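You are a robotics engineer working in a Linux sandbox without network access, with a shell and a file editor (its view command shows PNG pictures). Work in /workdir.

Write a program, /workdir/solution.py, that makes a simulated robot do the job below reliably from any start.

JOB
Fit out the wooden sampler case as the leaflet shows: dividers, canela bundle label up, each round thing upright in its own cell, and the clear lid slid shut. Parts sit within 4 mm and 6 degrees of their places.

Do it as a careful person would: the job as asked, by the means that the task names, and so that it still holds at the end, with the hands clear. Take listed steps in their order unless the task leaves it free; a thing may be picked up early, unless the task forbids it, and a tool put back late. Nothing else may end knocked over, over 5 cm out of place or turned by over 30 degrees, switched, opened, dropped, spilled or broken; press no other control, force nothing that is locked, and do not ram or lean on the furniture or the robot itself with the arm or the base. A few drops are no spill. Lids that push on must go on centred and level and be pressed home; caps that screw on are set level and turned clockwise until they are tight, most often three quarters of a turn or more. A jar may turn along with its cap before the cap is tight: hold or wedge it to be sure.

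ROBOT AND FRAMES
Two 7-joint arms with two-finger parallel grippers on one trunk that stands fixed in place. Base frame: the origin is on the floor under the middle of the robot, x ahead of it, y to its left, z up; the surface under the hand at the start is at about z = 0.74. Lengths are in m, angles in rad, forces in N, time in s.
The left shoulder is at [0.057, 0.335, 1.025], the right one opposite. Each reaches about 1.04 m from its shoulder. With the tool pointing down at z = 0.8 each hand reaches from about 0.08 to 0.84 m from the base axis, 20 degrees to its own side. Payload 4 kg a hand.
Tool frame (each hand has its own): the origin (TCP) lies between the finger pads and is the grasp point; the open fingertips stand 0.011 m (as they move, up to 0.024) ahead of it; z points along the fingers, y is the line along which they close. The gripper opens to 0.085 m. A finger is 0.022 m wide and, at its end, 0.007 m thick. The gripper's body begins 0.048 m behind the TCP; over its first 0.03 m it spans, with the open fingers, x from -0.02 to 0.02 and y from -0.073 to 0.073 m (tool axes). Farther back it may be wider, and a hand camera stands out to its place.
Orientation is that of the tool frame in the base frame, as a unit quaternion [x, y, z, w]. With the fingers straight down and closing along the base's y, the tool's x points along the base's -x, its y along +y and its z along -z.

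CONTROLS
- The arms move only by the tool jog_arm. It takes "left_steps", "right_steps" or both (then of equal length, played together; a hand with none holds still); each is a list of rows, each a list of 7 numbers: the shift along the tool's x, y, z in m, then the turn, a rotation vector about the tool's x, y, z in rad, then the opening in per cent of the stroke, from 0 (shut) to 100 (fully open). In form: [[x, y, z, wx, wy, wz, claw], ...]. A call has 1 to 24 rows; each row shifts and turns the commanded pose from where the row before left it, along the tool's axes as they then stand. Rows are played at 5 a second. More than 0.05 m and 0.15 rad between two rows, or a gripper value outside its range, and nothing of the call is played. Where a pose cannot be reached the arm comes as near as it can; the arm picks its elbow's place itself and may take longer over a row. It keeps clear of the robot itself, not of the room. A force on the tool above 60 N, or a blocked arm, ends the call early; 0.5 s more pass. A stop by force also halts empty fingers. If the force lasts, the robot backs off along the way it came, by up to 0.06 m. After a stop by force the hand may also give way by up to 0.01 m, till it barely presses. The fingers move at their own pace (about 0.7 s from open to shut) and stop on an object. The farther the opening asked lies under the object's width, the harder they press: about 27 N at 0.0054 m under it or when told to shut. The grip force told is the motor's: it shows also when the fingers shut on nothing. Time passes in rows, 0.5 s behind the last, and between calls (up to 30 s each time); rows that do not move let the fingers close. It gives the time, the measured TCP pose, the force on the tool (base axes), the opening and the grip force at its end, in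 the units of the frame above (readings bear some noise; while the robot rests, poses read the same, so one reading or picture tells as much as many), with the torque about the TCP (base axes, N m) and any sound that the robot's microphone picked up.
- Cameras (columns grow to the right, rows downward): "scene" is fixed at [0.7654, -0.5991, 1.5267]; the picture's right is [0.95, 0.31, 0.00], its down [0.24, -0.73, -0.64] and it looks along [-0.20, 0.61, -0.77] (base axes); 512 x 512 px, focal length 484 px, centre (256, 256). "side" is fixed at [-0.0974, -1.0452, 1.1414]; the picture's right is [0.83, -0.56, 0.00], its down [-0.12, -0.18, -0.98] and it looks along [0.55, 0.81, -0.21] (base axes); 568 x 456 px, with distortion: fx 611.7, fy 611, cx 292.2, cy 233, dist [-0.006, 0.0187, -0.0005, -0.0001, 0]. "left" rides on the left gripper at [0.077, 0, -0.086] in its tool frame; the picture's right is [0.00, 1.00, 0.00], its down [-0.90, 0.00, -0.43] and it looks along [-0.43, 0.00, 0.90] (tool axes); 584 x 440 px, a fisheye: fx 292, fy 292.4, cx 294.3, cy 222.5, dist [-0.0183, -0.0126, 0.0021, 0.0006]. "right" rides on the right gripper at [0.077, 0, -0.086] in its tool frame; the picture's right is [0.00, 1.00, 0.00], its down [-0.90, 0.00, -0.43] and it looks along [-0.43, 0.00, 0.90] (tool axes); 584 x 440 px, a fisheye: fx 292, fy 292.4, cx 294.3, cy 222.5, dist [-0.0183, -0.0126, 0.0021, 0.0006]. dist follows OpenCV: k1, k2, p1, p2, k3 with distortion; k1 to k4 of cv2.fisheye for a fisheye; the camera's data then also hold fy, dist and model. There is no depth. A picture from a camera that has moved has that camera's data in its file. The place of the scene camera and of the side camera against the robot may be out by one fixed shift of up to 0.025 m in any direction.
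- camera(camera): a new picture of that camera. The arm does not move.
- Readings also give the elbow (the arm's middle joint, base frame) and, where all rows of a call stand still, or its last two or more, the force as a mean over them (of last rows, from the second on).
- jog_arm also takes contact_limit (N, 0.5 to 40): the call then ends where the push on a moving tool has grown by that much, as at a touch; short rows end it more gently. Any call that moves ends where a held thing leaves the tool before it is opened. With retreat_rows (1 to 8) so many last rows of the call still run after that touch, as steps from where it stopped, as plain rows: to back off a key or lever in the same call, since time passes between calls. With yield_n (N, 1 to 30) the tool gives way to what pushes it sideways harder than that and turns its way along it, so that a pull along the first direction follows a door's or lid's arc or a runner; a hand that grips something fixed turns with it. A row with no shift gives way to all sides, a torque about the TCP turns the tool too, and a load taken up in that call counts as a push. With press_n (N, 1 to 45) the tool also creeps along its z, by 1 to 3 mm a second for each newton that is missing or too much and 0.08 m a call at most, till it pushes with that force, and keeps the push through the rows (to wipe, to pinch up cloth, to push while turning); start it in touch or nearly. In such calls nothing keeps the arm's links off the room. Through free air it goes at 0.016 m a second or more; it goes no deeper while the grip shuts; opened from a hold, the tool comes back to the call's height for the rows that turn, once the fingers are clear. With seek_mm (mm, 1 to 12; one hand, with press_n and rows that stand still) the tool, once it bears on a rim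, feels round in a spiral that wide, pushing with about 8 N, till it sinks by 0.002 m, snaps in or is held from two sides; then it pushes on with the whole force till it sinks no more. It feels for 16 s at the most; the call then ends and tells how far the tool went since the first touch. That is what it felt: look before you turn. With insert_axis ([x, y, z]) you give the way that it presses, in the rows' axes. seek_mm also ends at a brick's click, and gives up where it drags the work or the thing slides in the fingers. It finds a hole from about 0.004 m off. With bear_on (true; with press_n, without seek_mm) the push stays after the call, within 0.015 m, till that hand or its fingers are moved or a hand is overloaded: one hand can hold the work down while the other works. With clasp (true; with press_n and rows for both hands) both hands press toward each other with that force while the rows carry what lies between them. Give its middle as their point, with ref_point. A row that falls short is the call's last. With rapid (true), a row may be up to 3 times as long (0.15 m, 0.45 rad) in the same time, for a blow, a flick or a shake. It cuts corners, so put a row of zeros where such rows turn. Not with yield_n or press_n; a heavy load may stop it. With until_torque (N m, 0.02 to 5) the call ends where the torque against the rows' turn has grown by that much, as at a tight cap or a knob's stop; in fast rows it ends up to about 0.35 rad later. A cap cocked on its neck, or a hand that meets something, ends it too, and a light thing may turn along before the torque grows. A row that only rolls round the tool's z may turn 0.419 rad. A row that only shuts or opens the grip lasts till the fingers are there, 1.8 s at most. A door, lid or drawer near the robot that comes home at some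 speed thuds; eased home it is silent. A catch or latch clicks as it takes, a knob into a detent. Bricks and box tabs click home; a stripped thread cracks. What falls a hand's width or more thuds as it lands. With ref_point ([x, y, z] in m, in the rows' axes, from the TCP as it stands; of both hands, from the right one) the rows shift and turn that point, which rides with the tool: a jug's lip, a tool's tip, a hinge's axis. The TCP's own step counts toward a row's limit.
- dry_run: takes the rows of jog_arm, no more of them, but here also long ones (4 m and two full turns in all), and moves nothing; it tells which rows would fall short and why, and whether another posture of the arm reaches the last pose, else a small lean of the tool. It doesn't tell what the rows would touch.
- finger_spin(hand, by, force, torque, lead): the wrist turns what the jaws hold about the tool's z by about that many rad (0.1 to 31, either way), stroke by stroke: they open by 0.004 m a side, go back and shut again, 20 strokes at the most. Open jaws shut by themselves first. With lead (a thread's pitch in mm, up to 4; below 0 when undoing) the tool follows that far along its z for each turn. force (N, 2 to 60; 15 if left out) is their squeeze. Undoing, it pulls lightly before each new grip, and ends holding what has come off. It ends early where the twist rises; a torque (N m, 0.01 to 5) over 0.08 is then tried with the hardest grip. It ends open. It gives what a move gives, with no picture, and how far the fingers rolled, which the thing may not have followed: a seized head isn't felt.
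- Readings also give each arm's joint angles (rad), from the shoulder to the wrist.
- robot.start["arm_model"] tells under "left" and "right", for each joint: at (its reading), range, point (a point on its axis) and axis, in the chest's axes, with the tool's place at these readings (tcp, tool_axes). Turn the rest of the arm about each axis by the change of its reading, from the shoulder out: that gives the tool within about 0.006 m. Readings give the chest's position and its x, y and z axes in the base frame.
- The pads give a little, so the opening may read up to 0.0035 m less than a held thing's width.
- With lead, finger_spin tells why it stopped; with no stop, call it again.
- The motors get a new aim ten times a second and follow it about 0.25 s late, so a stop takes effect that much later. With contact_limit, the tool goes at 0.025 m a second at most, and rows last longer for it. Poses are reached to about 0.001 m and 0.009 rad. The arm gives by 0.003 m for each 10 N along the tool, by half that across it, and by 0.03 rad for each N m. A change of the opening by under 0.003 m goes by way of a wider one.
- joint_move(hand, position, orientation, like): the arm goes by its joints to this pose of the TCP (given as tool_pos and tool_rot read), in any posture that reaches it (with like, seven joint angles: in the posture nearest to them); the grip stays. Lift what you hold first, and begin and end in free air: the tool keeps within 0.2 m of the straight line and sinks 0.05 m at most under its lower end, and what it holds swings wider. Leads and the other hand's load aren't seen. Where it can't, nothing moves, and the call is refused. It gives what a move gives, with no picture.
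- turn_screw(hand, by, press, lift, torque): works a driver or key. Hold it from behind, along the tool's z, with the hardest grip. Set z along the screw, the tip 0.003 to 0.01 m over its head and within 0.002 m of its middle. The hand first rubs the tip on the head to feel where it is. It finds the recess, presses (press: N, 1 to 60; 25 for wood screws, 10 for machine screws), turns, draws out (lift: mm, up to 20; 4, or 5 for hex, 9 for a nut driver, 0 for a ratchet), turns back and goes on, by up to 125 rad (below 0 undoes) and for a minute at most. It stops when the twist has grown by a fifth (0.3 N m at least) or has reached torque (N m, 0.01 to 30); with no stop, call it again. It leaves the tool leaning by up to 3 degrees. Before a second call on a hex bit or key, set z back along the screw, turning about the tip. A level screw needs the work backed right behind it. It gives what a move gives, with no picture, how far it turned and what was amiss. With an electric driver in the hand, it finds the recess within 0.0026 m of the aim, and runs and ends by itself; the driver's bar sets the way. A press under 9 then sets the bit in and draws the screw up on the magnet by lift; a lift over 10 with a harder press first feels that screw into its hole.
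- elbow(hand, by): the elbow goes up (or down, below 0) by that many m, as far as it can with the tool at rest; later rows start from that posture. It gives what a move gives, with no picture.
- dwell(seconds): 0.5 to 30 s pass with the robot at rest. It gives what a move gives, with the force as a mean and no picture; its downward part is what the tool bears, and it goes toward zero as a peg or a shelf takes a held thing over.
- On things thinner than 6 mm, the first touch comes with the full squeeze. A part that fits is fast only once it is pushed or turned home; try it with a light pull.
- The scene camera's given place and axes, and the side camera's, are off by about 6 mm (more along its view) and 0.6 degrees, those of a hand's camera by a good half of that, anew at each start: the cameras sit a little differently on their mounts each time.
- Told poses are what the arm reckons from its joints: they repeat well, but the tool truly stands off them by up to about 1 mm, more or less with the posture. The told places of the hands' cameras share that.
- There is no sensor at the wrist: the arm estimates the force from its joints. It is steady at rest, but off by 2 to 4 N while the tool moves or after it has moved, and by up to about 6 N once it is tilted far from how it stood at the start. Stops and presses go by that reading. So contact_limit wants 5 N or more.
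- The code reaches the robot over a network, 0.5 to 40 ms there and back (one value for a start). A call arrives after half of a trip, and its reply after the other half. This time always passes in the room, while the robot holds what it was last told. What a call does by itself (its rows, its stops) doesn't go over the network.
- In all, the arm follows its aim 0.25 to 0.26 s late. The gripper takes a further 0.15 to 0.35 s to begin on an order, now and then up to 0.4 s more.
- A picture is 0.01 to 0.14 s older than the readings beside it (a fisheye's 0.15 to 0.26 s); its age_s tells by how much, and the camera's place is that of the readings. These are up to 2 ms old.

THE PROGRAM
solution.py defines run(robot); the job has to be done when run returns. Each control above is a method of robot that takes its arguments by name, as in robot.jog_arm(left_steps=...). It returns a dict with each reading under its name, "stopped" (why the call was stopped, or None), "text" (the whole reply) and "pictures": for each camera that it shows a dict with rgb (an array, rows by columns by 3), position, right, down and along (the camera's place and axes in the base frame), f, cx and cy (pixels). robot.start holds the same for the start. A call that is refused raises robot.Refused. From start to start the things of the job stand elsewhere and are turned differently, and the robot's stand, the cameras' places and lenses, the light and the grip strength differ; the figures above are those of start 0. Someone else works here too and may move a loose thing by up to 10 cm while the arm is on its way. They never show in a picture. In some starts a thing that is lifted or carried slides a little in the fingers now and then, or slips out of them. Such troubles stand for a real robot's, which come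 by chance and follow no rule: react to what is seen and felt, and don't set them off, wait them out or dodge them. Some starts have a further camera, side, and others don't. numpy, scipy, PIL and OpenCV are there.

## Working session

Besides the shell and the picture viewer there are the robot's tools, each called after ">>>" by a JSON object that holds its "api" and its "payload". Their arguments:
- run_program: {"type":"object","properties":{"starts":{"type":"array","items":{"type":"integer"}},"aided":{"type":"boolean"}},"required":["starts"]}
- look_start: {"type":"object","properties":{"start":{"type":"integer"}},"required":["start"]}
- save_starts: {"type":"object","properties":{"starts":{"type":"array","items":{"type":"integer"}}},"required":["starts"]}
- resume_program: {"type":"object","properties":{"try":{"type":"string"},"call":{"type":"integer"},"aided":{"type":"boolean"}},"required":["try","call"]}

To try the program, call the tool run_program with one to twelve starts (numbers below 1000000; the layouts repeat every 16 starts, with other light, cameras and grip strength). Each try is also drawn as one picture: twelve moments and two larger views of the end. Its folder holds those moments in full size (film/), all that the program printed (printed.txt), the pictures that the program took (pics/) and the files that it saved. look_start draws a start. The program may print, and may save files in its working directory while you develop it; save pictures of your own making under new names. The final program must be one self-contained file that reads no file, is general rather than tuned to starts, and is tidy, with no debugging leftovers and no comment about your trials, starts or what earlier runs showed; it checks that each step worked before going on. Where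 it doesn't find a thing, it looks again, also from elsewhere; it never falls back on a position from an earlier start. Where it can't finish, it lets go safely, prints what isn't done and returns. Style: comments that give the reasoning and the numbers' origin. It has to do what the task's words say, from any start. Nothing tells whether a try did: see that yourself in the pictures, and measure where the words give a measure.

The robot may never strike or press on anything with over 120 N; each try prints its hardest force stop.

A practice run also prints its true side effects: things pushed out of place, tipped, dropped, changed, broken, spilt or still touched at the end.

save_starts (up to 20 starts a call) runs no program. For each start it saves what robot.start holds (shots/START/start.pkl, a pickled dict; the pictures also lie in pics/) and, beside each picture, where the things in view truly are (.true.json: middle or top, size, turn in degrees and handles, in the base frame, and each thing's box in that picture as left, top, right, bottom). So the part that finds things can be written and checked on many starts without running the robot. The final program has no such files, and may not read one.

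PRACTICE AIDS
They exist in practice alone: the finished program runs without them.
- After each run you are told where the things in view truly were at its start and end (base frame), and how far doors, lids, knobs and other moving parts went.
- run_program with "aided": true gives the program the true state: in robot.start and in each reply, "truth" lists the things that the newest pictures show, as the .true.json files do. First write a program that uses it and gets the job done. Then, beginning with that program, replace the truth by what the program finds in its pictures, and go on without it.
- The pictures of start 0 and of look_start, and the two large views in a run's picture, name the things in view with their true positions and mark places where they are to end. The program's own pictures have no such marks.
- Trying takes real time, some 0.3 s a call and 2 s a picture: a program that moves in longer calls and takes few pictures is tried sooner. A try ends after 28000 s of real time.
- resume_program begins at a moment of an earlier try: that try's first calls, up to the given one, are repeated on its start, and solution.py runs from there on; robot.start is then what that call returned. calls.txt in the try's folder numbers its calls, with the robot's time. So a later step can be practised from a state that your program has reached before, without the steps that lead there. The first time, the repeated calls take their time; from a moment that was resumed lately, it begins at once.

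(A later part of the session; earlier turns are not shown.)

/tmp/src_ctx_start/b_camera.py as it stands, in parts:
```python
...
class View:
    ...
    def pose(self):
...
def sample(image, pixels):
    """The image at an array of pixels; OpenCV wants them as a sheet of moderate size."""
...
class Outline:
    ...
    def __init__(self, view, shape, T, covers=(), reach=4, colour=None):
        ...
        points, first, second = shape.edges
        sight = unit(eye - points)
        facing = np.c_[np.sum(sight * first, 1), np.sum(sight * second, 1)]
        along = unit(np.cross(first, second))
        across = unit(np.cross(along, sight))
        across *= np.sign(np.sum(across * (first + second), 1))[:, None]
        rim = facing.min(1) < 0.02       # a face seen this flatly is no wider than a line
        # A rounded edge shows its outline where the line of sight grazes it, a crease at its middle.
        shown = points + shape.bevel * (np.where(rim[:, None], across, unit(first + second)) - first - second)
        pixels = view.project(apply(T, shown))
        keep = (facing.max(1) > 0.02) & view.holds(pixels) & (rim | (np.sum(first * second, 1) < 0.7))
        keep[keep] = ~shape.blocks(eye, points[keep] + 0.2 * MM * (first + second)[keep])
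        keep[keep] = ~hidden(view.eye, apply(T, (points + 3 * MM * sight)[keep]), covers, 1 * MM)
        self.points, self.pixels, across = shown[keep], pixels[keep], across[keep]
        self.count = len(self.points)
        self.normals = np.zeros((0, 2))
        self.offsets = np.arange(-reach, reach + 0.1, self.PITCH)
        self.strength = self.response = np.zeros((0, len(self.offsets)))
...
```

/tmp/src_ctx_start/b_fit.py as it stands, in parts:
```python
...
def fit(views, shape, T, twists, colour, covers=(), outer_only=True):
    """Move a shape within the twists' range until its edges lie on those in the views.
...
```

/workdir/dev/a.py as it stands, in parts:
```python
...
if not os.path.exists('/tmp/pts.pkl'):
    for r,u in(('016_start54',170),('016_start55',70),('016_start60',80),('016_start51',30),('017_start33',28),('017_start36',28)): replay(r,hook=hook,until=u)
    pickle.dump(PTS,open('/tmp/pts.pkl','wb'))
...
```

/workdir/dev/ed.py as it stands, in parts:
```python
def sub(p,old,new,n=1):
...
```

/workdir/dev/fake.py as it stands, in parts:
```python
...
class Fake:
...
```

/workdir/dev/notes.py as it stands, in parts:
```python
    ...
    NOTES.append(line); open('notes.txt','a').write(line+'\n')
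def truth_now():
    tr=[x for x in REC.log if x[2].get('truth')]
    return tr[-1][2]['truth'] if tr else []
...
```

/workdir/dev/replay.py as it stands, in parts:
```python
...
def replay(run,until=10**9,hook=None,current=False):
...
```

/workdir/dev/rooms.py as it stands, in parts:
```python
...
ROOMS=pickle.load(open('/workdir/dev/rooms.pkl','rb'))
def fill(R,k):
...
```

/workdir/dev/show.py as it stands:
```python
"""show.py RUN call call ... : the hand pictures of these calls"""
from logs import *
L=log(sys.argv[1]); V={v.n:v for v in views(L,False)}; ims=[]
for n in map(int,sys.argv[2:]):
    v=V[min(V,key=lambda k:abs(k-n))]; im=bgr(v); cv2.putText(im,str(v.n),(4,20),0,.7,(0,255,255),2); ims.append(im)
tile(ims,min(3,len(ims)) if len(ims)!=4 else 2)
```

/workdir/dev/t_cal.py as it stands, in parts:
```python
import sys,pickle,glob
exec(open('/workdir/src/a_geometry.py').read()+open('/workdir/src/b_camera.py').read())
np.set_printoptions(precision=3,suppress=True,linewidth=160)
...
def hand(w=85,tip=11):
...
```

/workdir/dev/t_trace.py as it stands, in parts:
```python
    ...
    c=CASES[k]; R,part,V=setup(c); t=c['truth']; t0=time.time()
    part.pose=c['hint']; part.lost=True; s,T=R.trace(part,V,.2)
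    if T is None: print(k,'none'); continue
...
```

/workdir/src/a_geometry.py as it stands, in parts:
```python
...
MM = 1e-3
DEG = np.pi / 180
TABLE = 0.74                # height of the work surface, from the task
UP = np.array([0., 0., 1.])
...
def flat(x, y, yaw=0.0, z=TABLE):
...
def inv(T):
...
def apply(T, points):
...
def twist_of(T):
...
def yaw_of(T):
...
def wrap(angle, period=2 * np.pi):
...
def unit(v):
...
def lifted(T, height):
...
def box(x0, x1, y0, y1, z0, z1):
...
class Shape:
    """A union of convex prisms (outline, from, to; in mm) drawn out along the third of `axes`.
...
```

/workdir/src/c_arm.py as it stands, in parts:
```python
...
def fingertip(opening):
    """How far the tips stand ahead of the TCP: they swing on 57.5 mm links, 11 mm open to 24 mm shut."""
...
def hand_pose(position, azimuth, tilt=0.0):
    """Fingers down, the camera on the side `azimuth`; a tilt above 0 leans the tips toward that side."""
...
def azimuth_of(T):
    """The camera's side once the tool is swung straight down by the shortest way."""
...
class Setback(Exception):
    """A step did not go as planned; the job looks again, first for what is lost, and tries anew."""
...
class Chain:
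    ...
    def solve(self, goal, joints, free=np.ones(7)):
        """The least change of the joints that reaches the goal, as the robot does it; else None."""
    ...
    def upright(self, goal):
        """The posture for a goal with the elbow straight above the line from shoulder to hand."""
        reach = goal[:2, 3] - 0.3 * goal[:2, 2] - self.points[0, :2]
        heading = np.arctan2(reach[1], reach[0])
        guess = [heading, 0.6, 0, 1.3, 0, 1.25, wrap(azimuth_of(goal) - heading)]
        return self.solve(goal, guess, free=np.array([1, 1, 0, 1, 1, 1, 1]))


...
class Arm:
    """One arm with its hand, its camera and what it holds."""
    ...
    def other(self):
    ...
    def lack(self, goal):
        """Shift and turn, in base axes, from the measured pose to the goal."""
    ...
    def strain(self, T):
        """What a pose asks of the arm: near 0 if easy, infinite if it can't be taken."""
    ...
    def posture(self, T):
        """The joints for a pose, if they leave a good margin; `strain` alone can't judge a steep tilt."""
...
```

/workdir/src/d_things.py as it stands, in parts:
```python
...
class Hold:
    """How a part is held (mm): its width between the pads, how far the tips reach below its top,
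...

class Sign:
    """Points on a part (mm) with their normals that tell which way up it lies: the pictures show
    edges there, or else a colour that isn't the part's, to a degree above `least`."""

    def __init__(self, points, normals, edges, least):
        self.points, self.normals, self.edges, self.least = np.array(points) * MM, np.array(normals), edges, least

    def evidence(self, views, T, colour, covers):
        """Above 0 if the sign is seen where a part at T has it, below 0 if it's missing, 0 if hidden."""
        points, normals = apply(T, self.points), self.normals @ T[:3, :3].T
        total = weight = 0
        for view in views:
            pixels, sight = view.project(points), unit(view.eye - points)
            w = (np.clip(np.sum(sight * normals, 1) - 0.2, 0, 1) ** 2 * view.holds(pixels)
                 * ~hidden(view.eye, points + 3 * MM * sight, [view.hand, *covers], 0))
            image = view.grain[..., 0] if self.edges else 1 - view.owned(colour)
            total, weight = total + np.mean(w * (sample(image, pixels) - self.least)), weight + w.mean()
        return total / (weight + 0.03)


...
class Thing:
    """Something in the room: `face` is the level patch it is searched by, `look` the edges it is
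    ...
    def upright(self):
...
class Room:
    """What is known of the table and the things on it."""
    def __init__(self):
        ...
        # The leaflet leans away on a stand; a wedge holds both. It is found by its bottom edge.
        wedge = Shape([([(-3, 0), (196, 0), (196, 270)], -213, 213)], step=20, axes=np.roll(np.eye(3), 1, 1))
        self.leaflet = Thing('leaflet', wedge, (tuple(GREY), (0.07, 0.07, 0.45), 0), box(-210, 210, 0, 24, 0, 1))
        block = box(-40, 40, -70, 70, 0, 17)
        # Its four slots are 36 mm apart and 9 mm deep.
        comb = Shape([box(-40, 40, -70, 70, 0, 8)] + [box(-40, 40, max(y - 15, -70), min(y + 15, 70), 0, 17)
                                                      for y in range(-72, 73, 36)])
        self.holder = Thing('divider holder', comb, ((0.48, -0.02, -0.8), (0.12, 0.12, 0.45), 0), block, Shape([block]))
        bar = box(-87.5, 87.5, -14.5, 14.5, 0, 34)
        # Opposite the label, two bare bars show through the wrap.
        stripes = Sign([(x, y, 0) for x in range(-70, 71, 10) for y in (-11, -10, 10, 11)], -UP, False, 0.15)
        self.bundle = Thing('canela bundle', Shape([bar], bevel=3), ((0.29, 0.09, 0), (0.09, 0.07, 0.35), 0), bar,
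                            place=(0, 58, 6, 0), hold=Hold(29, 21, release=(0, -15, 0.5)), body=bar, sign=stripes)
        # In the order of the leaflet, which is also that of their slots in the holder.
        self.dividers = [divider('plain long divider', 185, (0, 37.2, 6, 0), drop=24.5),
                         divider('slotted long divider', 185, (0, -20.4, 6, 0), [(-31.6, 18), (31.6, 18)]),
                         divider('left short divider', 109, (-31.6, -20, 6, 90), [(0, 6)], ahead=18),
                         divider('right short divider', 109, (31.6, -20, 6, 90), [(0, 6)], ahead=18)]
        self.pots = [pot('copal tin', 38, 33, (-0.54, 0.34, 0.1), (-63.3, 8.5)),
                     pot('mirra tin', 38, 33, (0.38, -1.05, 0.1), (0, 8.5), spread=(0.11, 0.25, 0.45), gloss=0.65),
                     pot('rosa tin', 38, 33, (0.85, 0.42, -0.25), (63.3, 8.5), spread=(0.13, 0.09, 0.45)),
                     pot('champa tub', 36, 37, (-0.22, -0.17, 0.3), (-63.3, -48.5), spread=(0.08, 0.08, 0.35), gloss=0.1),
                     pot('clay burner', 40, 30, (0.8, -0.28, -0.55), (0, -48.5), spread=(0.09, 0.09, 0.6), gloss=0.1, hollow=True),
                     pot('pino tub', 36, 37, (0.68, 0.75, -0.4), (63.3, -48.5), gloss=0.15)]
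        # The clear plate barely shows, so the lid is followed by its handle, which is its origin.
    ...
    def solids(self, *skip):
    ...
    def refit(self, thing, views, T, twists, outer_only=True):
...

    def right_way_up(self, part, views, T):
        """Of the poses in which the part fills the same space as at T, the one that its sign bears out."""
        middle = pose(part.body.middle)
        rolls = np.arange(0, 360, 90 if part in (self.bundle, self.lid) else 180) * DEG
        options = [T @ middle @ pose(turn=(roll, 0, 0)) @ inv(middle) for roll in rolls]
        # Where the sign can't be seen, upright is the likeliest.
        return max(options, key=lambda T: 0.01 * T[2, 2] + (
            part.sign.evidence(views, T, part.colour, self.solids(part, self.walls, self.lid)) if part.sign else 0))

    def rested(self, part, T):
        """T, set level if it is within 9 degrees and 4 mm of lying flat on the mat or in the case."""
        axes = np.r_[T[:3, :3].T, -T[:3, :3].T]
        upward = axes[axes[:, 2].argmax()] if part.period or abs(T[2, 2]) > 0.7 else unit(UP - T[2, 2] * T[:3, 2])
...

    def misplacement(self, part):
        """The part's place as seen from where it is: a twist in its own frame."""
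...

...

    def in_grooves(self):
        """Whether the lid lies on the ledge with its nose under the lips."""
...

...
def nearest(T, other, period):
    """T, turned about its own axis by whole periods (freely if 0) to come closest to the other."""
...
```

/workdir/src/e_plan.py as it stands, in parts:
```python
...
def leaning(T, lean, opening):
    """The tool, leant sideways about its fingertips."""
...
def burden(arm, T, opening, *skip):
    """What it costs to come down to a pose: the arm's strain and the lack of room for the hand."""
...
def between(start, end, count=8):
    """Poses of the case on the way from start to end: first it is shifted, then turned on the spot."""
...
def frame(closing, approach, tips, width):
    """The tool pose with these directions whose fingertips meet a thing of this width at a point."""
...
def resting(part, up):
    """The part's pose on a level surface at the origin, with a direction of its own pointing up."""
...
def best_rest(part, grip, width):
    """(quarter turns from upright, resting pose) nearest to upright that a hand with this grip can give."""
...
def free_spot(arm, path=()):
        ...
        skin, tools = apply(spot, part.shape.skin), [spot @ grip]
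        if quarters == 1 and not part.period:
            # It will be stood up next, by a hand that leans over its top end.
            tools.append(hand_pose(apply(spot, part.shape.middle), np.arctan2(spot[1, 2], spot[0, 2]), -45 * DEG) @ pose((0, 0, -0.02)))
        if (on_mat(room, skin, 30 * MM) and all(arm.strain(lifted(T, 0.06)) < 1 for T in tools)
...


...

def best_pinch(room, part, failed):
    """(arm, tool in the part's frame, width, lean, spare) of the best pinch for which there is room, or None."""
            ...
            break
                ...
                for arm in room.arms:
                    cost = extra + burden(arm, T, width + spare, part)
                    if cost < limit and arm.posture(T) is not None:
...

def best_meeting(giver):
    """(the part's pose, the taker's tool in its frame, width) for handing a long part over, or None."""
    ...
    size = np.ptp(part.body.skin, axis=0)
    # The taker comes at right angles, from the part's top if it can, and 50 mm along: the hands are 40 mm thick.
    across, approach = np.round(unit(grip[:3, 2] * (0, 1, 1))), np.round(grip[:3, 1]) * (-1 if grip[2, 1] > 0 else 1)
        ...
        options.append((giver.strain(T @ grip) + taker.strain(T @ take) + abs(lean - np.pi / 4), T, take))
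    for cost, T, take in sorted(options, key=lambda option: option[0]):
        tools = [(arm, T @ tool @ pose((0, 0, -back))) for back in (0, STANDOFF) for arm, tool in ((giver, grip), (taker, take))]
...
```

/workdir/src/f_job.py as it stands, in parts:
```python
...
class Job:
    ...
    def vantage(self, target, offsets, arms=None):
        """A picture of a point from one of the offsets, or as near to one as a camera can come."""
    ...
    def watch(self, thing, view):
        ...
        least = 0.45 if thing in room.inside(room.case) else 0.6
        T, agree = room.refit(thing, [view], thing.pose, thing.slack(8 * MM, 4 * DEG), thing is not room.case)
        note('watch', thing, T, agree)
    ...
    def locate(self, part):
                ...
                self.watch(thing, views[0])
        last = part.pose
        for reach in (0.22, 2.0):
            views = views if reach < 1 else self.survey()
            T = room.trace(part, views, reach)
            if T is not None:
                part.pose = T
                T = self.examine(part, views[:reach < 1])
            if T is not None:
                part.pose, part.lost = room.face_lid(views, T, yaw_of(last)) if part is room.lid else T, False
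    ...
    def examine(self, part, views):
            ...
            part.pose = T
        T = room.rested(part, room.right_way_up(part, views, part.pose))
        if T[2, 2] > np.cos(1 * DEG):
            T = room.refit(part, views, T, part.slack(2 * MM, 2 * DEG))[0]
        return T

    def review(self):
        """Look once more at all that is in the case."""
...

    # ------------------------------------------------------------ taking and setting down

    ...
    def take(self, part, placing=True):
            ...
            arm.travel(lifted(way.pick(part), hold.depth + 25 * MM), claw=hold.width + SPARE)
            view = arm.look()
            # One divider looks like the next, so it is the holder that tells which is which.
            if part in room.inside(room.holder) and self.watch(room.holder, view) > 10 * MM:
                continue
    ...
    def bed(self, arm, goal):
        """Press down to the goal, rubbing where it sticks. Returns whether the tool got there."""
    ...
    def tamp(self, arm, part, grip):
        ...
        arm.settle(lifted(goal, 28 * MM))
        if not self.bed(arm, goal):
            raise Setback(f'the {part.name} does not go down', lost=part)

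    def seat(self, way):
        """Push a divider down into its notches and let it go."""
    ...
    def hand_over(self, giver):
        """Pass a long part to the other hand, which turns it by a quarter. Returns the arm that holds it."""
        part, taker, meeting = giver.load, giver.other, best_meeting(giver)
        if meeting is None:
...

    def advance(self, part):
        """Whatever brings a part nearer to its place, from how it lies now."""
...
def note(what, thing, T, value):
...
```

```bash
cd /workdir/dev; cat > b.py <<'E'
from rooms import *
from fake import Fake
import time
for k in (12,6,3):
  R=fill(Room(),k); f=Fake(ROOMS[k]['start'],G); R.arms=[Arm(f,s,R) for s in('right','left')]
  part=R.dividers[2]
  for arm in R.arms:
    for sg in (1,-1):
        grip=frame(np.array([0,0,sg*1.]),np.array([0,1.,0]),np.array([.025,.0015,.012]),.024)
        arm.load=part; arm.width=.024; arm.grasp=inv(grip); t=time.time(); m=best_meeting(arm); arm.load=None
        print(k,arm.side,sg,None if m is None else (m[0][:3,3],round(azimuth_of(m[0]@grip)/DEG),round(azimuth_of(m[0]@m[1])/DEG),arm.posture(m[0]@grip),arm.other.posture(m[0]@m[1])),'%.1fs'%(time.time()-t))
  if k==12:
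    arm=R.arms[0]
    for az in (90,105,120,135,150,-150,-135,-120,-105,-90):
      for lean in (45,-45):
        T=leaning(hand_pose((.48,-.0,.85),az*DEG),lean*DEG,.02); print(az,lean,T[:3,2],round(arm.strain(T),2),arm.chain.upright(T))
E
python3 b.py
```

```text
12 right 1 None 1.1s
12 right -1 (array([ 0.447, -0.008,  0.826]), 0, 0, array([ 0.225,  0.703,  0.   ,  1.94 , -1.288,  0.8  ,  0.863]), array([ 0.254,  0.647,  0.   ,  2.101, -1.416,  0.765,  1.006])) 0.1s
12 left 1 (array([0.447, 0.008, 0.826]), 0, 0, array([ 0.254,  0.648,  0.   ,  2.101, -1.417,  0.765,  1.007]), array([ 0.224,  0.702,  0.   ,  1.94 , -1.288,  0.801,  0.863])) 0.1s
12 left -1 (array([0.523, 0.007, 0.826]), -150, 30, array([ 0.399,  0.629,  0.   ,  2.161, -2.16 ,  0.539, -1.988]), array([ 0.223,  1.024,  0.   ,  1.131, -0.764,  1.353,  0.617])) 0.1s
90 45 [-0.707  0.    -0.707] inf [ 0.464  1.496  0.     0.058 -0.427  2.271  0.945]
90 -45 [ 0.707 -0.    -0.707] 0.2 [ 1.06   0.672  0.     2.091  1.667  0.668 -1.023]
105 45 [-0.683 -0.183 -0.707] inf None
105 -45 [ 0.683  0.183 -0.707] 0.21 [ 0.948  0.629  0.     2.245  2.219  0.598 -1.267]
120 45 [-0.612 -0.354 -0.707] inf None
120 -45 [ 0.612  0.354 -0.707] 0.24 [ 0.775  0.608  0.     2.334  2.822  0.594 -1.483]
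135 45 [-0.5   -0.5   -0.707] inf None
135 -45 [ 0.5    0.5   -0.707] 0.31 [ 0.57   0.607  0.     2.339 -2.87   0.596  4.639]
150 45 [-0.354 -0.612 -0.707] inf None
150 -45 [ 0.354  0.612 -0.707] 0.41 [ 0.392  0.626  0.     2.257 -2.269  0.597  4.432]
-150 45 [ 0.354 -0.612 -0.707] 0.65 [1.054 1.019 0.    1.174 0.661 1.449 2.355]
-150 -45 [-0.354  0.612 -0.707] inf [ 0.227  0.905  0.     1.455 -0.81   1.206 -2.376]
-135 45 [ 0.5   -0.5   -0.707] inf [1.097 0.914 0.    1.431 0.797 1.225 2.379]
-135 -45 [-0.5    0.5   -0.707] inf [ 0.269  1.009  0.     1.199 -0.67   1.43  -2.354]
-120 45 [ 0.612 -0.354 -0.707] inf [1.12  0.818 0.    1.673 0.984 1.01  2.364]
-120 -45 [-0.612  0.354 -0.707] 0.68 [ 0.325  1.126  0.     0.921 -0.562  1.662 -2.305]
-105 45 [ 0.683 -0.183 -0.707] inf [ 1.112  0.737  0.     1.895  1.258  0.817 -3.996]
-105 -45 [-0.683  0.183 -0.707] 1.5 [ 0.391  1.261  0.     0.605 -0.473  1.909 -2.235]
-90 45 [ 0.707  0.    -0.707] inf [ 1.06   0.672  0.     2.09   1.667  0.668 -4.164]
-90 -45 [-0.707 -0.    -0.707] inf [ 0.464  1.503  0.     0.04  -0.431  2.28  -2.202]
6 right 1 None 0.5s
6 right -1 (array([ 0.546, -0.008,  0.826]), 0, 0, array([ 0.182,  0.838,  0.   ,  1.586, -1.083,  0.906,  0.606]), array([ 0.2  ,  0.765,  0.   ,  1.771, -1.179,  0.848,  0.732])) 0.1s
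6 left 1 (array([0.546, 0.008, 0.826]), 0, 0, array([ 0.201,  0.766,  0.   ,  1.771, -1.179,  0.847,  0.733]), array([ 0.182,  0.838,  0.   ,  1.586, -1.083,  0.907,  0.606])) 0.1s
6 left -1 None 0.5s
3 right 1 (array([ 0.399, -0.105,  0.826]), -150, 30, array([-0.016,  0.942,  0.   ,  1.662, -0.861,  1.368, -2.036]), array([ 0.909,  0.521,  0.   ,  2.057, -1.005,  0.082, -0.447])) 0.7s
3 right -1 (array([ 0.396, -0.008,  0.826]), 0, 0, array([ 0.255,  0.647,  0.   ,  2.105, -1.42 ,  0.764,  1.011]), array([ 0.294,  0.601,  0.   ,  2.26 , -1.572,  0.743,  1.168])) 0.1s
3 left 1 (array([0.396, 0.008, 0.826]), 0, 0, array([ 0.294,  0.601,  0.   ,  2.26 , -1.573,  0.743,  1.169]), array([ 0.254,  0.646,  0.   ,  2.105, -1.42 ,  0.765,  1.01 ])) 0.1s
3 left -1 (array([ 0.472, -0.093,  0.826]), -150, 30, array([ 0.711,  0.64 ,  0.   ,  2.129, -2.572,  0.447, -1.852]), array([ 0.068,  0.898,  0.   ,  1.436, -0.718,  1.304,  0.833])) 0.1s
```

```bash
cd /workdir/dev; python3 - <<'E'
from ed import *
sub('c_arm.py',"""        return self.solve(goal, guess, free=np.array([1, 1, 0, 1, 1, 1, 1]))
""","""        joints = self.solve(goal, guess, free=np.array([1, 1, 0, 1, 1, 1, 1]))
        return None if joints is None else wrap(joints)
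""")
sub('b_camera.py',"""        shown = points + shape.bevel * (np.where(rim[:, None], across, unit(first + second)) - first - second)
""","""        core = points - shape.bevel * (first + second) / (1 + np.sum(first * second, 1))[:, None]
        shown = core + shape.bevel * np.where(rim[:, None], across, unit(first + second))
""")
# bundle
between('d_things.py',"        bar = box(-87.5","        # In the order of the leaflet","""        bar = box(-87.5, 87.5, -14.5, 14.5, 0, 34)
        # The wrap is folded to a ridge across each end.
        wrapped = Shape([([(-87.5, 17), (-84.5, 0), (84.5, 0), (87.5, 17), (84.5, 34), (-84.5, 34)], -14.5, 14.5)],
                        bevel=3, axes=np.array([(1., 0, 0), (0, 0, 1), (0, -1, 0)]), limbs=True)
        # Opposite the label, two bare bars show through the wrap, which is pale between them.
        stripes = Sign([(x, y, 0) for x in range(-70, 71, 10) for y in (-10.5, -4, 4, 10.5)], -UP, False, 0.07, (1, -1, -1, 1))
        self.bundle = Thing('canela bundle', Shape([bar]), ((0.29, 0.09, 0), (0.09, 0.07, 0.35), 0), bar, wrapped,
                            place=(0, 58, 6, 0), hold=Hold(29, 21, release=(0, -15, 0.5)), body=bar, sign=stripes)
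""")
between('d_things.py',"class Sign:","    def evidence",'''class Sign:
    """Points on a part (mm) with their normals that tell which way up it lies: the pictures show
    edges there, or else a colour that isn't the part's, to a degree above `least`. Where the
    repeating `pattern` is -1, a point should look plain."""

    def __init__(self, points, normals, edges, least, pattern=1):
        self.points, self.normals, self.edges, self.least = np.array(points) * MM, np.array(normals), edges, least
        self.pattern = np.resize(pattern, len(points))

''')
sub('d_things.py',"np.mean(w * (sample(image, pixels) - self.least))","np.mean(w * (self.pattern * sample(image, pixels) - self.least))")
between('d_things.py',"    def right_way_up","    def rested",'''    def right_way_up(self, part, views, T):
        """Of the poses in which the part fills the same space as at T, the one that its sign bears out."""
        def merit(T):
            # Where the sign can't be seen, upright is the likeliest; a short divider fits its place no other way.
            prior = 1 if part in self.dividers[2:] and self.in_place(part, 8 * MM, T) else 0.01 * T[2, 2]
            return prior + (part.sign.evidence(views, T, part.colour, self.solids(part, self.walls, self.lid)) if part.sign else 0)

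        middle = pose(part.body.middle)
        rolls = np.arange(0, 360, 90 if part in (self.bundle, self.lid) else 180) * DEG
        return max((T @ middle @ pose(turn=(roll, 0, 0)) @ inv(middle) for roll in rolls), key=merit)

''')
between('d_things.py',"    def misplacement","    def in_grooves",'''    def misplacement(self, part, T=None):
        """The part's place as seen from where it is (or from T): a twist in its own frame."""
        T = part.pose if T is None else T
        return twist_of(inv(T) @ nearest(self.case.pose @ part.place, T, part.period))

    def in_place(self, part, shift=3 * MM, T=None):
        """The task allows 4 mm and 6 degrees; the rest is left for the error of the pictures."""
        off = self.misplacement(part, T)
        return np.linalg.norm(off[:3]) < shift and np.linalg.norm(off[3:]) < 4 * DEG

    def follow(self, thing, views, shift=8 * MM, turn=4 * DEG):
        """(pose, agreement) of a thing that stands about where it is thought to."""
        slack, T = thing.slack(shift, turn), thing.pose
        if thing in self.dividers and self.in_place(thing, 8 * MM):
            # Between its ribs it has no play lengthwise, and its ends lie in shade.
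            slack, T = slack[1:], T @ pose((self.misplacement(thing)[0], 0, 0))
        return self.refit(thing, views, T, slack, thing is not self.case)

''')
# plan
sub('e_plan.py',"""        if quarters == 1 and not part.period:
            # It will be stood up next, by a hand that leans over its top end.
""","""        if quarters and part.period:
            # Whether it can change hands next depends on the camera's side, so both must be open.
            tools.append(tools[0] @ pose(turn=np.pi * UP))
        elif quarters == 1:
            # It will be stood up next, by a hand that leans over its top end.
""")
sub('e_plan.py',"""def best_pinch(""",'''def can_pass(arm, grip):
    """With both cameras away from the robot, the part's top must not face away from the other hand."""
    return grip[2, 1] * np.sign(arm.shoulder[1]) > -0.5


def best_pinch(''')
sub('e_plan.py',"cost = extra + burden(arm, T, width + spare, part)","cost = extra + burden(arm, T, width + spare, part) + 6 * bool(part.period and not can_pass(arm, grip))")
between('e_plan.py',"    # The taker comes at right angles","    for cost, T, take in sorted","""    # The taker comes at right angles, and 50 mm farther along, since the hands are 40 mm thick.
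    across, approach = np.round(unit(grip[:3, 2] * (0, 1, 1))), -np.round(grip[:3, 1]) * np.sign(giver.shoulder[1])
    held = apply(grip, (0, 0, fingertip(giver.width)))[0]
    extent, width = np.abs(approach) @ size, np.abs(across) @ size
    tips = part.body.middle + (held - np.copysign(50 * MM, held), 0, 0) + approach * (min(part.hold.depth, extent) - extent / 2)
    take = frame(across * np.sign(np.cross(across, approach) @ grip[:3, 0]), approach, tips, width)
    options = []
    for lean, x, y, yaw in itertools.product(np.radians([45, 30, 60]), (0.12, 0.2), (-0.1, 0, 0.1), np.radians([0, -30, 30])):
        rest = resting(part, -np.cos(lean) * across - np.sin(lean) * approach)
        T = flat(room.area[0] + x, y, yaw - yaw_of(rest @ grip), TABLE + 0.085) @ rest
        options.append((giver.strain(T @ grip) + taker.strain(T @ take) + abs(lean - np.pi / 4) + abs(yaw), T))
""")
sub('e_plan.py',"for cost, T, take in sorted(options","for cost, T in sorted(options")
# job
sub('f_job.py',"T, agree = room.refit(thing, [view], thing.pose, thing.slack(8 * MM, 4 * DEG), thing is not room.case)","T, agree = room.follow(thing, [view])")
sub('f_job.py',"""        last = part.pose
        for reach""","""        last = part.pose
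        if part.upright and last[2, 3] < TABLE + 9 * MM:
            T, agree = room.follow(part, views)
            note('still', part, T, agree)
            if agree > 0.7:
                part.pose, part.lost = T, False
                return
        for reach""")
sub('f_job.py',"""        T = room.rested(part, room.right_way_up(part, views, part.pose))
        if T[2, 2] > np.cos(1 * DEG):
            T = room.refit(part, views, T, part.slack(2 * MM, 2 * DEG))[0]
        return T
""","""        part.pose = room.rested(part, room.right_way_up(part, views, part.pose))
        return room.follow(part, views, 4 * MM, 2 * DEG)[0] if part.upright else part.pose
""")
between('f_job.py',"    def review(self):","    # ------------------------------------------------------------ taking and",'''    def verify(self, part, view):
        """Measure where a part stands in the case; if it seems out of place, a look from straight above decides."""
        for _ in range(2):
            self.watch(self.room.case, view)
            self.watch(part, view)
            if self.room.in_place(part):
                return
            view = self.vantage(part.centre, [(0, 0, 0.17)])
        part.fitted = False
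        raise Setback(f'the {part.name} is not in its place')

    def review(self):
        """Look once more at all that is in the case."""
        case = self.room.case
        view = self.vantage(case.centre, [(0, 0, 0.2) + side * case.pose[:3, 1] for side in (-0.05, 0.05)])
        for part in self.room.parts[:-1]:
            self.verify(part, view)

''')
between('f_job.py',"""        view = arm.look()
        self.watch(room.case, view)
        self.watch(part, view)""","    def advance","""        self.verify(part, arm.look())

""")
sub('f_job.py',"""        if not self.bed(arm, goal):
            raise Setback(f'the {part.name} does not go down', lost=part)
""","""        if not self.bed(arm, goal):
            part.pose = lifted(part.pose, -arm.lack(goal)[2] + 1 * MM)
            raise Setback(f'the {part.name} does not go down')
""")
sub('f_job.py',"part, taker, meeting = giver.load, giver.other, best_meeting(giver)","part, taker = giver.load, giver.other\n        meeting = best_meeting(giver) if can_pass(giver, inv(giver.grasp)) else None")
E
sed -n '/def verify/,/def review/p' ../src/f_job.py | head -5
cat > b.py <<'E'
from rooms import *
from fake import Fake
import time
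for k in (12,6,3,8):
  R=fill(Room(),k); f=Fake(ROOMS[k]['start'],G); R.arms=[Arm(f,s,R) for s in('right','left')]
  for part,c,a,w in((R.dividers[2],UP,np.array([0,1.,0]),.024),(R.bundle,np.array([0,1.,0]),UP,.029)):
   for arm in R.arms:
    for sg in (1,-1):
        grip=frame(c*sg,a,np.array([.025,.0015,.012]),w)
        if not can_pass(arm,grip): continue
        arm.load=part; arm.width=w; arm.grasp=inv(grip); t=time.time(); m=best_meeting(arm); arm.load=None
        print(k,arm.side,sg,None if m is None else (m[0][:3,3],round(azimuth_of(m[0]@grip)/DEG),round(azimuth_of(m[0]@m[1])/DEG),best_rest(part,m[1],m[2])[0]),'%.1fs'%(time.time()-t))
E
python3 b.py | head -12
cat > t_bundle.py <<'E'
from replay import *
def hook(g):
    w=g['Job'].watch
    def watch(s,thing,view):
        if thing is s.room.bundle:
            t=[t for t in g['truth_now']() if 'canela' in t['name']][0]
            look=Room().bundle.look
            for shape in (thing.look,look):
                T,a=fit([view],shape,thing.pose,thing.slack(.008,.07),thing.colour,s.room.solids(thing,s.room.walls,s.room.lid))
                print(np.round((T[:2,3]-t['centre'][:2])@T[:2,:2]*1e3,1),'%.2f'%a,end=' | ')
            print(len(g['REC'].log)-1)
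        return w(s,thing,view)
    g['Job'].watch=watch
for r,u in(('018_start71',63),('018_start76',58),('018_start64',60),('016_start54',60),('016_start55',60),('016_start60',70)): replay(r,hook=hook,until=u)
E
python3 t_bundle.py | grep "|"; sed -i 's/s,T=R.trace(part,V,.2)/s=0; T=R.trace(part,V,.2)/' t_trace.py; python3 t_trace.py 0 20 12 22
```

```text
    def verify(self, part, view):
        """Measure where a part stands in the case; if it seems out of place, a look from straight above decides."""
        for _ in range(2):
            self.watch(self.room.case, view)
            self.watch(part, view)
12 right -1 (array([ 0.447, -0.008,  0.826]), 0, 0, 0) 0.0s
12 left 1 (array([0.447, 0.008, 0.826]), 0, 0, 0) 0.0s
12 right 1 (array([ 0.447, -0.012,  0.859]), 0, 0, 1) 0.0s
12 right -1 (array([ 0.447, -0.012,  0.859]), 0, 0, 1) 0.0s
12 left 1 (array([0.447, 0.012, 0.859]), 0, 0, 1) 0.0s
12 left -1 (array([0.447, 0.012, 0.859]), 0, 0, 1) 0.0s
6 right -1 (array([ 0.546, -0.008,  0.826]), 0, 0, 0) 0.0s
6 left 1 (array([0.546, 0.008, 0.826]), 0, 0, 0) 0.0s
6 right 1 (array([ 0.546, -0.012,  0.859]), 0, 0, 1) 0.0s
6 right -1 (array([ 0.546, -0.012,  0.859]), 0, 0, 1) 0.0s
6 left 1 (array([0.546, 0.012, 0.859]), 0, 0, 1) 0.0s
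6 left -1 (array([0.546, 0.012, 0.859]), 0, 0, 1) 0.0s
[-0.6  0.8] 0.92 | [0.7 0.8] 0.97 | 30
[-3.1  1.1] 0.87 | [0.3 1.1] 0.93 | 62
[-0.3  0.1] 0.91 | [1.2 0.1] 0.93 | 31
[ 3.  -0.6] 0.55 | [ 0.  -0.6] 0.58 | 53
[-0.7  0.4] 0.90 | [0.4 0.4] 0.86 | 30
[-2.2 -0.3] 0.85 | [ 0.2 -0.3] 0.98 | 54
0 canela bun 0.00 err [ 0. -1.  0.] tilt 180/180 6.6s
20 canela bun 0.00 err [4. 1. 1.] tilt  90/ 90 6.4s
12 left short 0.00 err [ 1. -1.  0.] tilt  90/ 90 5.2s
22 slotted lo 0.00 err [-1.  0.  0.] tilt  90/ 90 5.4sTraceback (most recent call last):
  File "/workdir/dev/t_bundle.py", line 14, in <module>
    for r,u in(('018_start71',63),('018_start76',58),('018_start64',60),('016_start54',60),('016_start55',60),('016_start60',70)): replay(r,hook=hook,until=u)
                                                                                                                                   ~~~~~~^^^^^^^^^^^^^^^^^^^^^
  File "/workdir/dev/replay.py", line 21, in replay
    try: g['_run'](r)
         ~~~~~~~~~^^^
  File "/workdir/runs/016_start55/solution.py", line 1477, in run
    job.install(part)
    ~~~~~~~~~~~^^^^^^
  File "/workdir/runs/016_start55/solution.py", line 1501, in install
    _install(s,part)
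    ~~~~~~~~^^^^^^^^
  File "/workdir/runs/016_start55/solution.py", line 1459, in install
    way = self.fetch(part)
  File "/workdir/runs/016_start55/solution.py", line 1236, in fetch
    if self.watch(part, arm.look()) < 10 * MM:
       ~~~~~~~~~~^^^^^^^^^^^^^^^^^^
  File "/workdir/dev/t_bundle.py", line 6, in watch
    t=[t for t in g['truth_now']() if 'canela' in t['name']][0]
                  ~^^^^^^^^^^^^^
KeyError: 'truth_now'
```

```bash
cd /workdir/dev; python3 - <<'E'
from ed import *
sub('d_things.py',"84.5","85",0)
sub('f_job.py',"""        for _ in range(2):
            self.watch(self.room.case, view)
            self.watch(part, view)
            if self.room.in_place(part):
                return
            view = self.vantage(part.centre, [(0, 0, 0.17)])
""","""        for again in (False, True):
            view = self.vantage(part.centre, [(0, 0, 0.17)]) if again else view
            self.watch(self.room.case, view)
            self.watch(part, view)
            if self.room.in_place(part):
                return
""")
E
cd ..; python3 dev/build.py dev/notes.py
```

```text
(no output)
```

>>> {"api": "run_program", "payload": {"starts": [64,76], "aided": true}}

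```text
start 64: the program ran to its end; ended at 189 s after 82 calls; force stops 0; side effects: none; picture: runs/019_start64/film.png
truly, at the start (base frame, m): wooden sampler case middle [0.62, 0.006, 0.768], turned 24.0 degrees; plain long divider middle [0.706, 0.334, 0.76], turned -83.0 degrees; slotted long divider middle [0.67, 0.33, 0.76], turned -83.0 degrees; short divider middle [0.634, 0.326, 0.76], turned -83.0 degrees; short divider middle [0.598, 0.322, 0.76], turned -83.0 degrees; copal resin tin middle [0.511, 0.448, 0.756], turned 83.0 degrees; mirra resin tin middle [0.421, 0.231, 0.756], turned -120.0 degrees; rosa resin tin middle [0.437, 0.092, 0.756], turned -15.0 degrees; champa cone tub middle [0.539, 0.172, 0.758], turned -95.0 degrees; clay cone burner middle [0.484, 0.339, 0.755], turned 93.0 degrees; pino cone tub middle [0.776, 0.377, 0.758], turned 115.0 degrees; canela bar bundle middle [0.761, -0.205, 0.757], turned -86.0 degrees; clear sliding lid middle [0.531, -0.276, 0.749], turned 123.0 degrees; divider holder middle [0.652, 0.328, 0.748], turned -83.0 degrees
truly, at the end (base frame, m): wooden sampler case middle [0.619, 0.007, 0.768], turned 24.0 degrees; plain long divider middle [0.605, 0.041, 0.758], turned 24.0 degrees; slotted long divider middle [0.67, 0.33, 0.76], turned -84.0 degrees; short divider middle [0.634, 0.326, 0.76], turned -84.0 degrees; short divider middle [0.598, 0.322, 0.76], turned -84.0 degrees; copal resin tin middle [0.511, 0.448, 0.756], turned 83.0 degrees; mirra resin tin middle [0.421, 0.231, 0.756], turned -120.0 degrees; rosa resin tin middle [0.437, 0.092, 0.756], turned -15.0 degrees; champa cone tub middle [0.539, 0.172, 0.758], turned -95.0 degrees; clay cone burner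 middle [0.484, 0.339, 0.755], turned 93.0 degrees; pino cone tub middle [0.776, 0.377, 0.758], turned 115.0 degrees; canela bar bundle middle [0.596, 0.062, 0.763], turned -66.0 degrees; clear sliding lid middle [0.531, -0.276, 0.749], turned 123.0 degrees; rosa bar bundle middle [0.513, -0.687, 0.753], turned -90.0 degrees; pino bar bundle middle [0.513, -0.753, 0.753], turned -90.0 degrees; divider holder middle [0.652, 0.328, 0.748], turned -84.0 degrees
case [[0.91, 0.59], [0.99, 0.75]]
misfit 0.064
Setback: the plain long divider does not go down. 79
Setback: no hand can get at the plain long divider. 80
Setback: no hand can get at the plain long divider. 80
Setback: no hand can get at the plain long divider. 80
Setback: no hand can get at the plain long divider. 80
Setback: no hand can get at the plain long divider. 80
Setback: no hand can get at the plain long divider. 80
Setback: no hand can get at the plain long divider. 80
Setback: no hand can get at the plain long divider. 80
Setback: no hand can get at the plain long divider. 80
Setback: no hand can get at the plain long divider. 80
Setback: no hand can get at the plain long divider. 80
Setback: no hand can get at the plain long divider. 80
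Setback: no hand can get at the plain long divider. 80
Setback: no hand can get at the plain long divider. 80
Setback: no hand can get at the plain long divider. 80
Not in place: plain long divider, slotted long divider, left short divider, right short divider, copal tin, mirra tin, rosa tin, champa tub, clay burner, pino tub, lid.
calls 83 t 189.1

start 76: the program ran to its end; ended at 287 s after 142 calls; force stops 0; side effects: none; picture: runs/019_start76/film.png
truly, at the start (base frame, m): wooden sampler case middle [0.613, -0.014, 0.768], turned 93.0 degrees; plain long divider middle [0.643, 0.303, 0.76], turned -89.0 degrees; slotted long divider middle [0.607, 0.302, 0.76], turned -89.0 degrees; short divider middle [0.571, 0.302, 0.76], turned -89.0 degrees; short divider middle [0.535, 0.302, 0.76], turned -89.0 degrees; copal resin tin middle [0.435, 0.315, 0.756], turned -47.0 degrees; mirra resin tin middle [0.523, 0.405, 0.756], turned 116.0 degrees; rosa resin tin middle [0.423, -0.008, 0.756], turned -33.0 degrees; champa cone tub middle [0.606, 0.158, 0.758], turned -71.0 degrees; clay cone burner middle [0.499, 0.188, 0.755], turned 15.0 degrees; pino cone tub middle [0.357, 0.107, 0.758], turned -45.0 degrees; canela bar bundle middle [0.653, -0.304, 0.757], turned -17.0 degrees; clear sliding lid middle [0.481, -0.32, 0.749], turned -70.0 degrees; divider holder middle [0.589, 0.302, 0.748], turned -89.0 degrees
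truly, at the end (base frame, m): wooden sampler case middle [0.613, -0.014, 0.768], turned 93.0 degrees; plain long divider middle [0.643, 0.303, 0.76], turned -89.0 degrees; slotted long divider middle [0.607, 0.302, 0.76], turned -89.0 degrees; short divider middle [0.571, 0.302, 0.76], turned -89.0 degrees; short divider middle [0.535, 0.302, 0.76], turned -89.0 degrees; copal resin tin middle [0.435, 0.315, 0.756], turned -47.0 degrees; mirra resin tin middle [0.523, 0.405, 0.756], turned 116.0 degrees; rosa resin tin middle [0.423, -0.008, 0.756], turned -33.0 degrees; champa cone tub middle [0.606, 0.158, 0.758], turned -71.0 degrees; clay cone burner middle [0.499, 0.188, 0.755], turned 15.0 degrees; pino cone tub middle [0.357, 0.107, 0.758], turned -45.0 degrees; canela bar bundle middle [0.556, -0.016, 0.763], turned 3.0 degrees; clear sliding lid middle [0.481, -0.32, 0.749], turned -70.0 degrees; rosa bar bundle middle [0.463, -0.737, 0.753], turned -90.0 degrees; divider holder middle [0.589, 0.302, 0.748], turned -89.0 degrees; pino bar bundle middle [0.463, -0.803, 0.753], turned -90.0 degrees
case [[1.0, 0.72], [1.0, 0.76]]
misfit 0.034
Setback: the divider holder is not where it was. 61
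Setback: the divider holder is not where it was. 66
Setback: the divider holder is not where it was. 71
Setback: the divider holder is not where it was. 76
Setback: the divider holder is not where it was. 83
Setback: the divider holder is not where it was. 88
Setback: the divider holder is not where it was. 93
Setback: the divider holder is not where it was. 98
Setback: the divider holder is not where it was. 105
Setback: the divider holder is not where it was. 110
Setback: the divider holder is not where it was. 115
Setback: the divider holder is not where it was. 120
Setback: the divider holder is not where it was. 125
Setback: the divider holder is not where it was. 130
Setback: the divider holder is not where it was. 135
Setback: the divider holder is not where it was. 140
Not in place: plain long divider, slotted long divider, left short divider, right short divider, copal tin, mirra tin, rosa tin, champa tub, clay burner, pino tub, lid.
calls 143 t 287.2
```

```bash
cd /workdir/dev; tail -22 ../runs/019_start64/notes.txt | head -9| cut -c1-130; python3 calls.py 019_start64 66 80 plain | cut -c1-150;  sed -n 8,16p ../runs/019_start76/notes.txt | cut -c1-130; grep -h "divider hold" ../runs/018*/notes.txt | cut -c1-130; python3 show.py 019_start76 60 63
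```

```text
 62 load0.74 plain long d 0.797 d[ -0.6  -0.0  -0.4   0.0  -0.0   0.0] err[ -1.1   0.5  -0.9] yaw    0 tilt 0/0
 67 watch    case         1.000 d[ -0.1  -0.3   0.0   0.0   0.0  -0.1] err[  0.1   0.1   0.0] yaw   -0 tilt 0/0
 67 load0.80 plain long d 0.821 d[  1.0   0.0  -9.5   0.0   0.0  -0.0] err[  1.2  -0.3  -9.7] yaw   -0 tilt 0/0
 74 bed      case         3.607 d[  0.0   0.0   0.0   0.0   0.0   0.0]
 76 bed      case         3.307 d[  0.0   0.0   0.0   0.0   0.0   0.0]
 78 bed      case         3.107 d[  0.0   0.0   0.0   0.0   0.0   0.0]
 78 SETBACK the plain long divider does not go down
 79 SETBACK no hand can get at the plain long divider
 79 SETBACK no hand can get at the plain long divider
66 jog l 6 t123.0 [603.9  41.7  66.4] az23.65 [ 0.14 -0.09] F [-0.1 -0.3  0. ] w4.1 cmd [-0.   0.  11.5]  
67 camera left [([0.604, 0.042, 0.783], 24.0, 0)]
68 jog l 3 t124.4 [604.2  41.2  66.9] az23.65 [ 0.14 -0.09] F [-1.1 -0.6  0.5] w4.1 cmd [-0.3  0.6 -0. ]  
69 jog l 1 t125.8 [604.2  41.1  66.9] az23.65 [ 0.14 -0.09] F [-0.8 -0.2  0.5] w5.7 cmd [0. 0. 0.]  
70 jog l 22 t130.8 [603.6  40.8  67.3] az23.65 [ 0.14 -0.09] F [-1.3 -0.3  1.2] w5.7 cmd [-0.  0.  0.]  
71 jog l 4 t132.1 [604.2  40.9  81.7] az23.65 [ 0.14 -0.09] F [-2.2  1.3 -2.6] w5.7 cmd [  0.   -0.  -15.1]  
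72 jog l 3 t133.2 [604.9  38.   81.6] az23.65 [ 0.14 -0.09] F [-0.4  1.7 -1.4] w0.0 cmd [-0.   3.  -0.1]  
73 jog l 3 t134.4 [604.9  37.8  83. ] az23.65 [ 0.14 -0.09] F [-0.7  0.6 -2.1] w0.0 cmd [ 0.   0.  -0.8]  
74 jog l 14 t137.5 [605.2  37.9  58. ] az23.65 [0.11 0.02] F [-2.  -0.2  0.6] w0.0 cmd [ 0.   0.  31.6] stopped in row 13 (left hand): the force on th
75 jog l 22 t142.5 [605.5  38.2  57.9] az23.65 [ 0.14 -0.09] F [-2.  -0.1 -0.2] w0.0 cmd [ 0.  0. -0.]  
76 jog l 6 t144.2 [606.5  36.4  57.7] az23.65 [ 0.27 -0.18] F [-3.7  0.2  6.8] w0.0 cmd [-0.  -0.   6.5]  
77 jog l 22 t149.1 [606.5  37.   57.9] az23.65 [ 0.36 -0.04] F [-2.1 -0.4  8.5] w0.0 cmd [-0. -0.  0.]  
78 jog l 6 t150.9 [607.8  34.3  57.5] az23.65 [ 0.54 -0.35] F [-2.8 -0.5 15.3] w0.0 cmd [-0.  -0.   6.5]  
79 jog l 8 t153.0 [605.5  38.1  89.5] az23.65 [ 0.14 -0.09] F [-2.3  0.1 -1.4] w0.0 cmd [  0.1   0.  -44.3]  
80 jog r 3 t184.1 [ 359.6 -560.1  309.3] az0.00 [0.   0.34] F [-0.2  0.2  1. ] w85.3 cmd [0. 0. 0.]  
 45 load0.88 canela bundl 0.884 d[  0.1  -0.0   0.3   0.0   0.0  -0.0] err[  0.4   0.4  -0.0] yaw   -0 tilt 0/0
 52 watch    case         0.943 d[ -0.1  -0.0   0.0   0.0   0.0   0.0] err[ -0.0  -0.0   0.0] yaw   -0 tilt 0/0
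 57 watch    case         0.964 d[  0.1   0.1   0.0   0.0   0.0  -0.0] err[  0.0   0.1   0.0] yaw   -0 tilt 0/0
 57 watch    canela bundl 0.603 d[  0.6  -1.1   0.0   0.0   0.0  -0.1] err[ -0.1  -0.1   0.0] yaw   -0 tilt 0/0
    == canela bundl off [ 0.8 -1.   0. ] tilt 0 t 99
 60 watch    divider hold 0.459 d[ -2.3  -1.1   0.0   0.0   0.0   2.2] err[ -2.4  -0.3   0.5] yaw    2 tilt 0/0
 60 SETBACK the divider holder is not where it was
 65 watch    divider hold 0.379 d[ -5.1  -1.6   0.0   0.0   0.0   0.1] err[ -4.7 -16.5   0.5] yaw   -1 tilt 0/0
 65 SETBACK the divider holder is not where it was
 57 watch    divider hold 0.748 d[  0.2  -0.3   0.0   0.0   0.0   0.1] err[  0.2  -0.5   0.5] yaw   -0 tilt 0/0
 86 watch    divider hold 0.813 d[ -0.2   0.3   0.0   0.0   0.0   0.3] err[  0.0  -0.2   0.5] yaw    0 tilt 0/0
106 watch    divider hold 0.851 d[ -0.1   0.0   0.0   0.0   0.0  -0.1] err[ -0.1  -0.2   0.5] yaw   -0 tilt 0/0
257 watch    divider hold 0.894 d[  0.1  -0.2   0.0   0.0   0.0  -0.0] err[  0.0  -0.3   0.5] yaw   -0 tilt 0/0
 56 watch    divider hold 0.652 d[ -4.2  -0.5   0.0   0.0   0.0   0.1] err[ -4.5  -0.0   0.5] yaw   -0 tilt 0/0
 85 watch    divider hold 0.740 d[  0.3  -0.1   0.0   0.0   0.0  -0.2] err[ -4.2  -0.1   0.5] yaw   -0 tilt 0/0
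102 watch    divider hold 0.897 d[  3.8   0.2   0.0   0.0   0.0   0.0] err[ -0.5   0.1   0.5] yaw   -0 tilt 0/0
```

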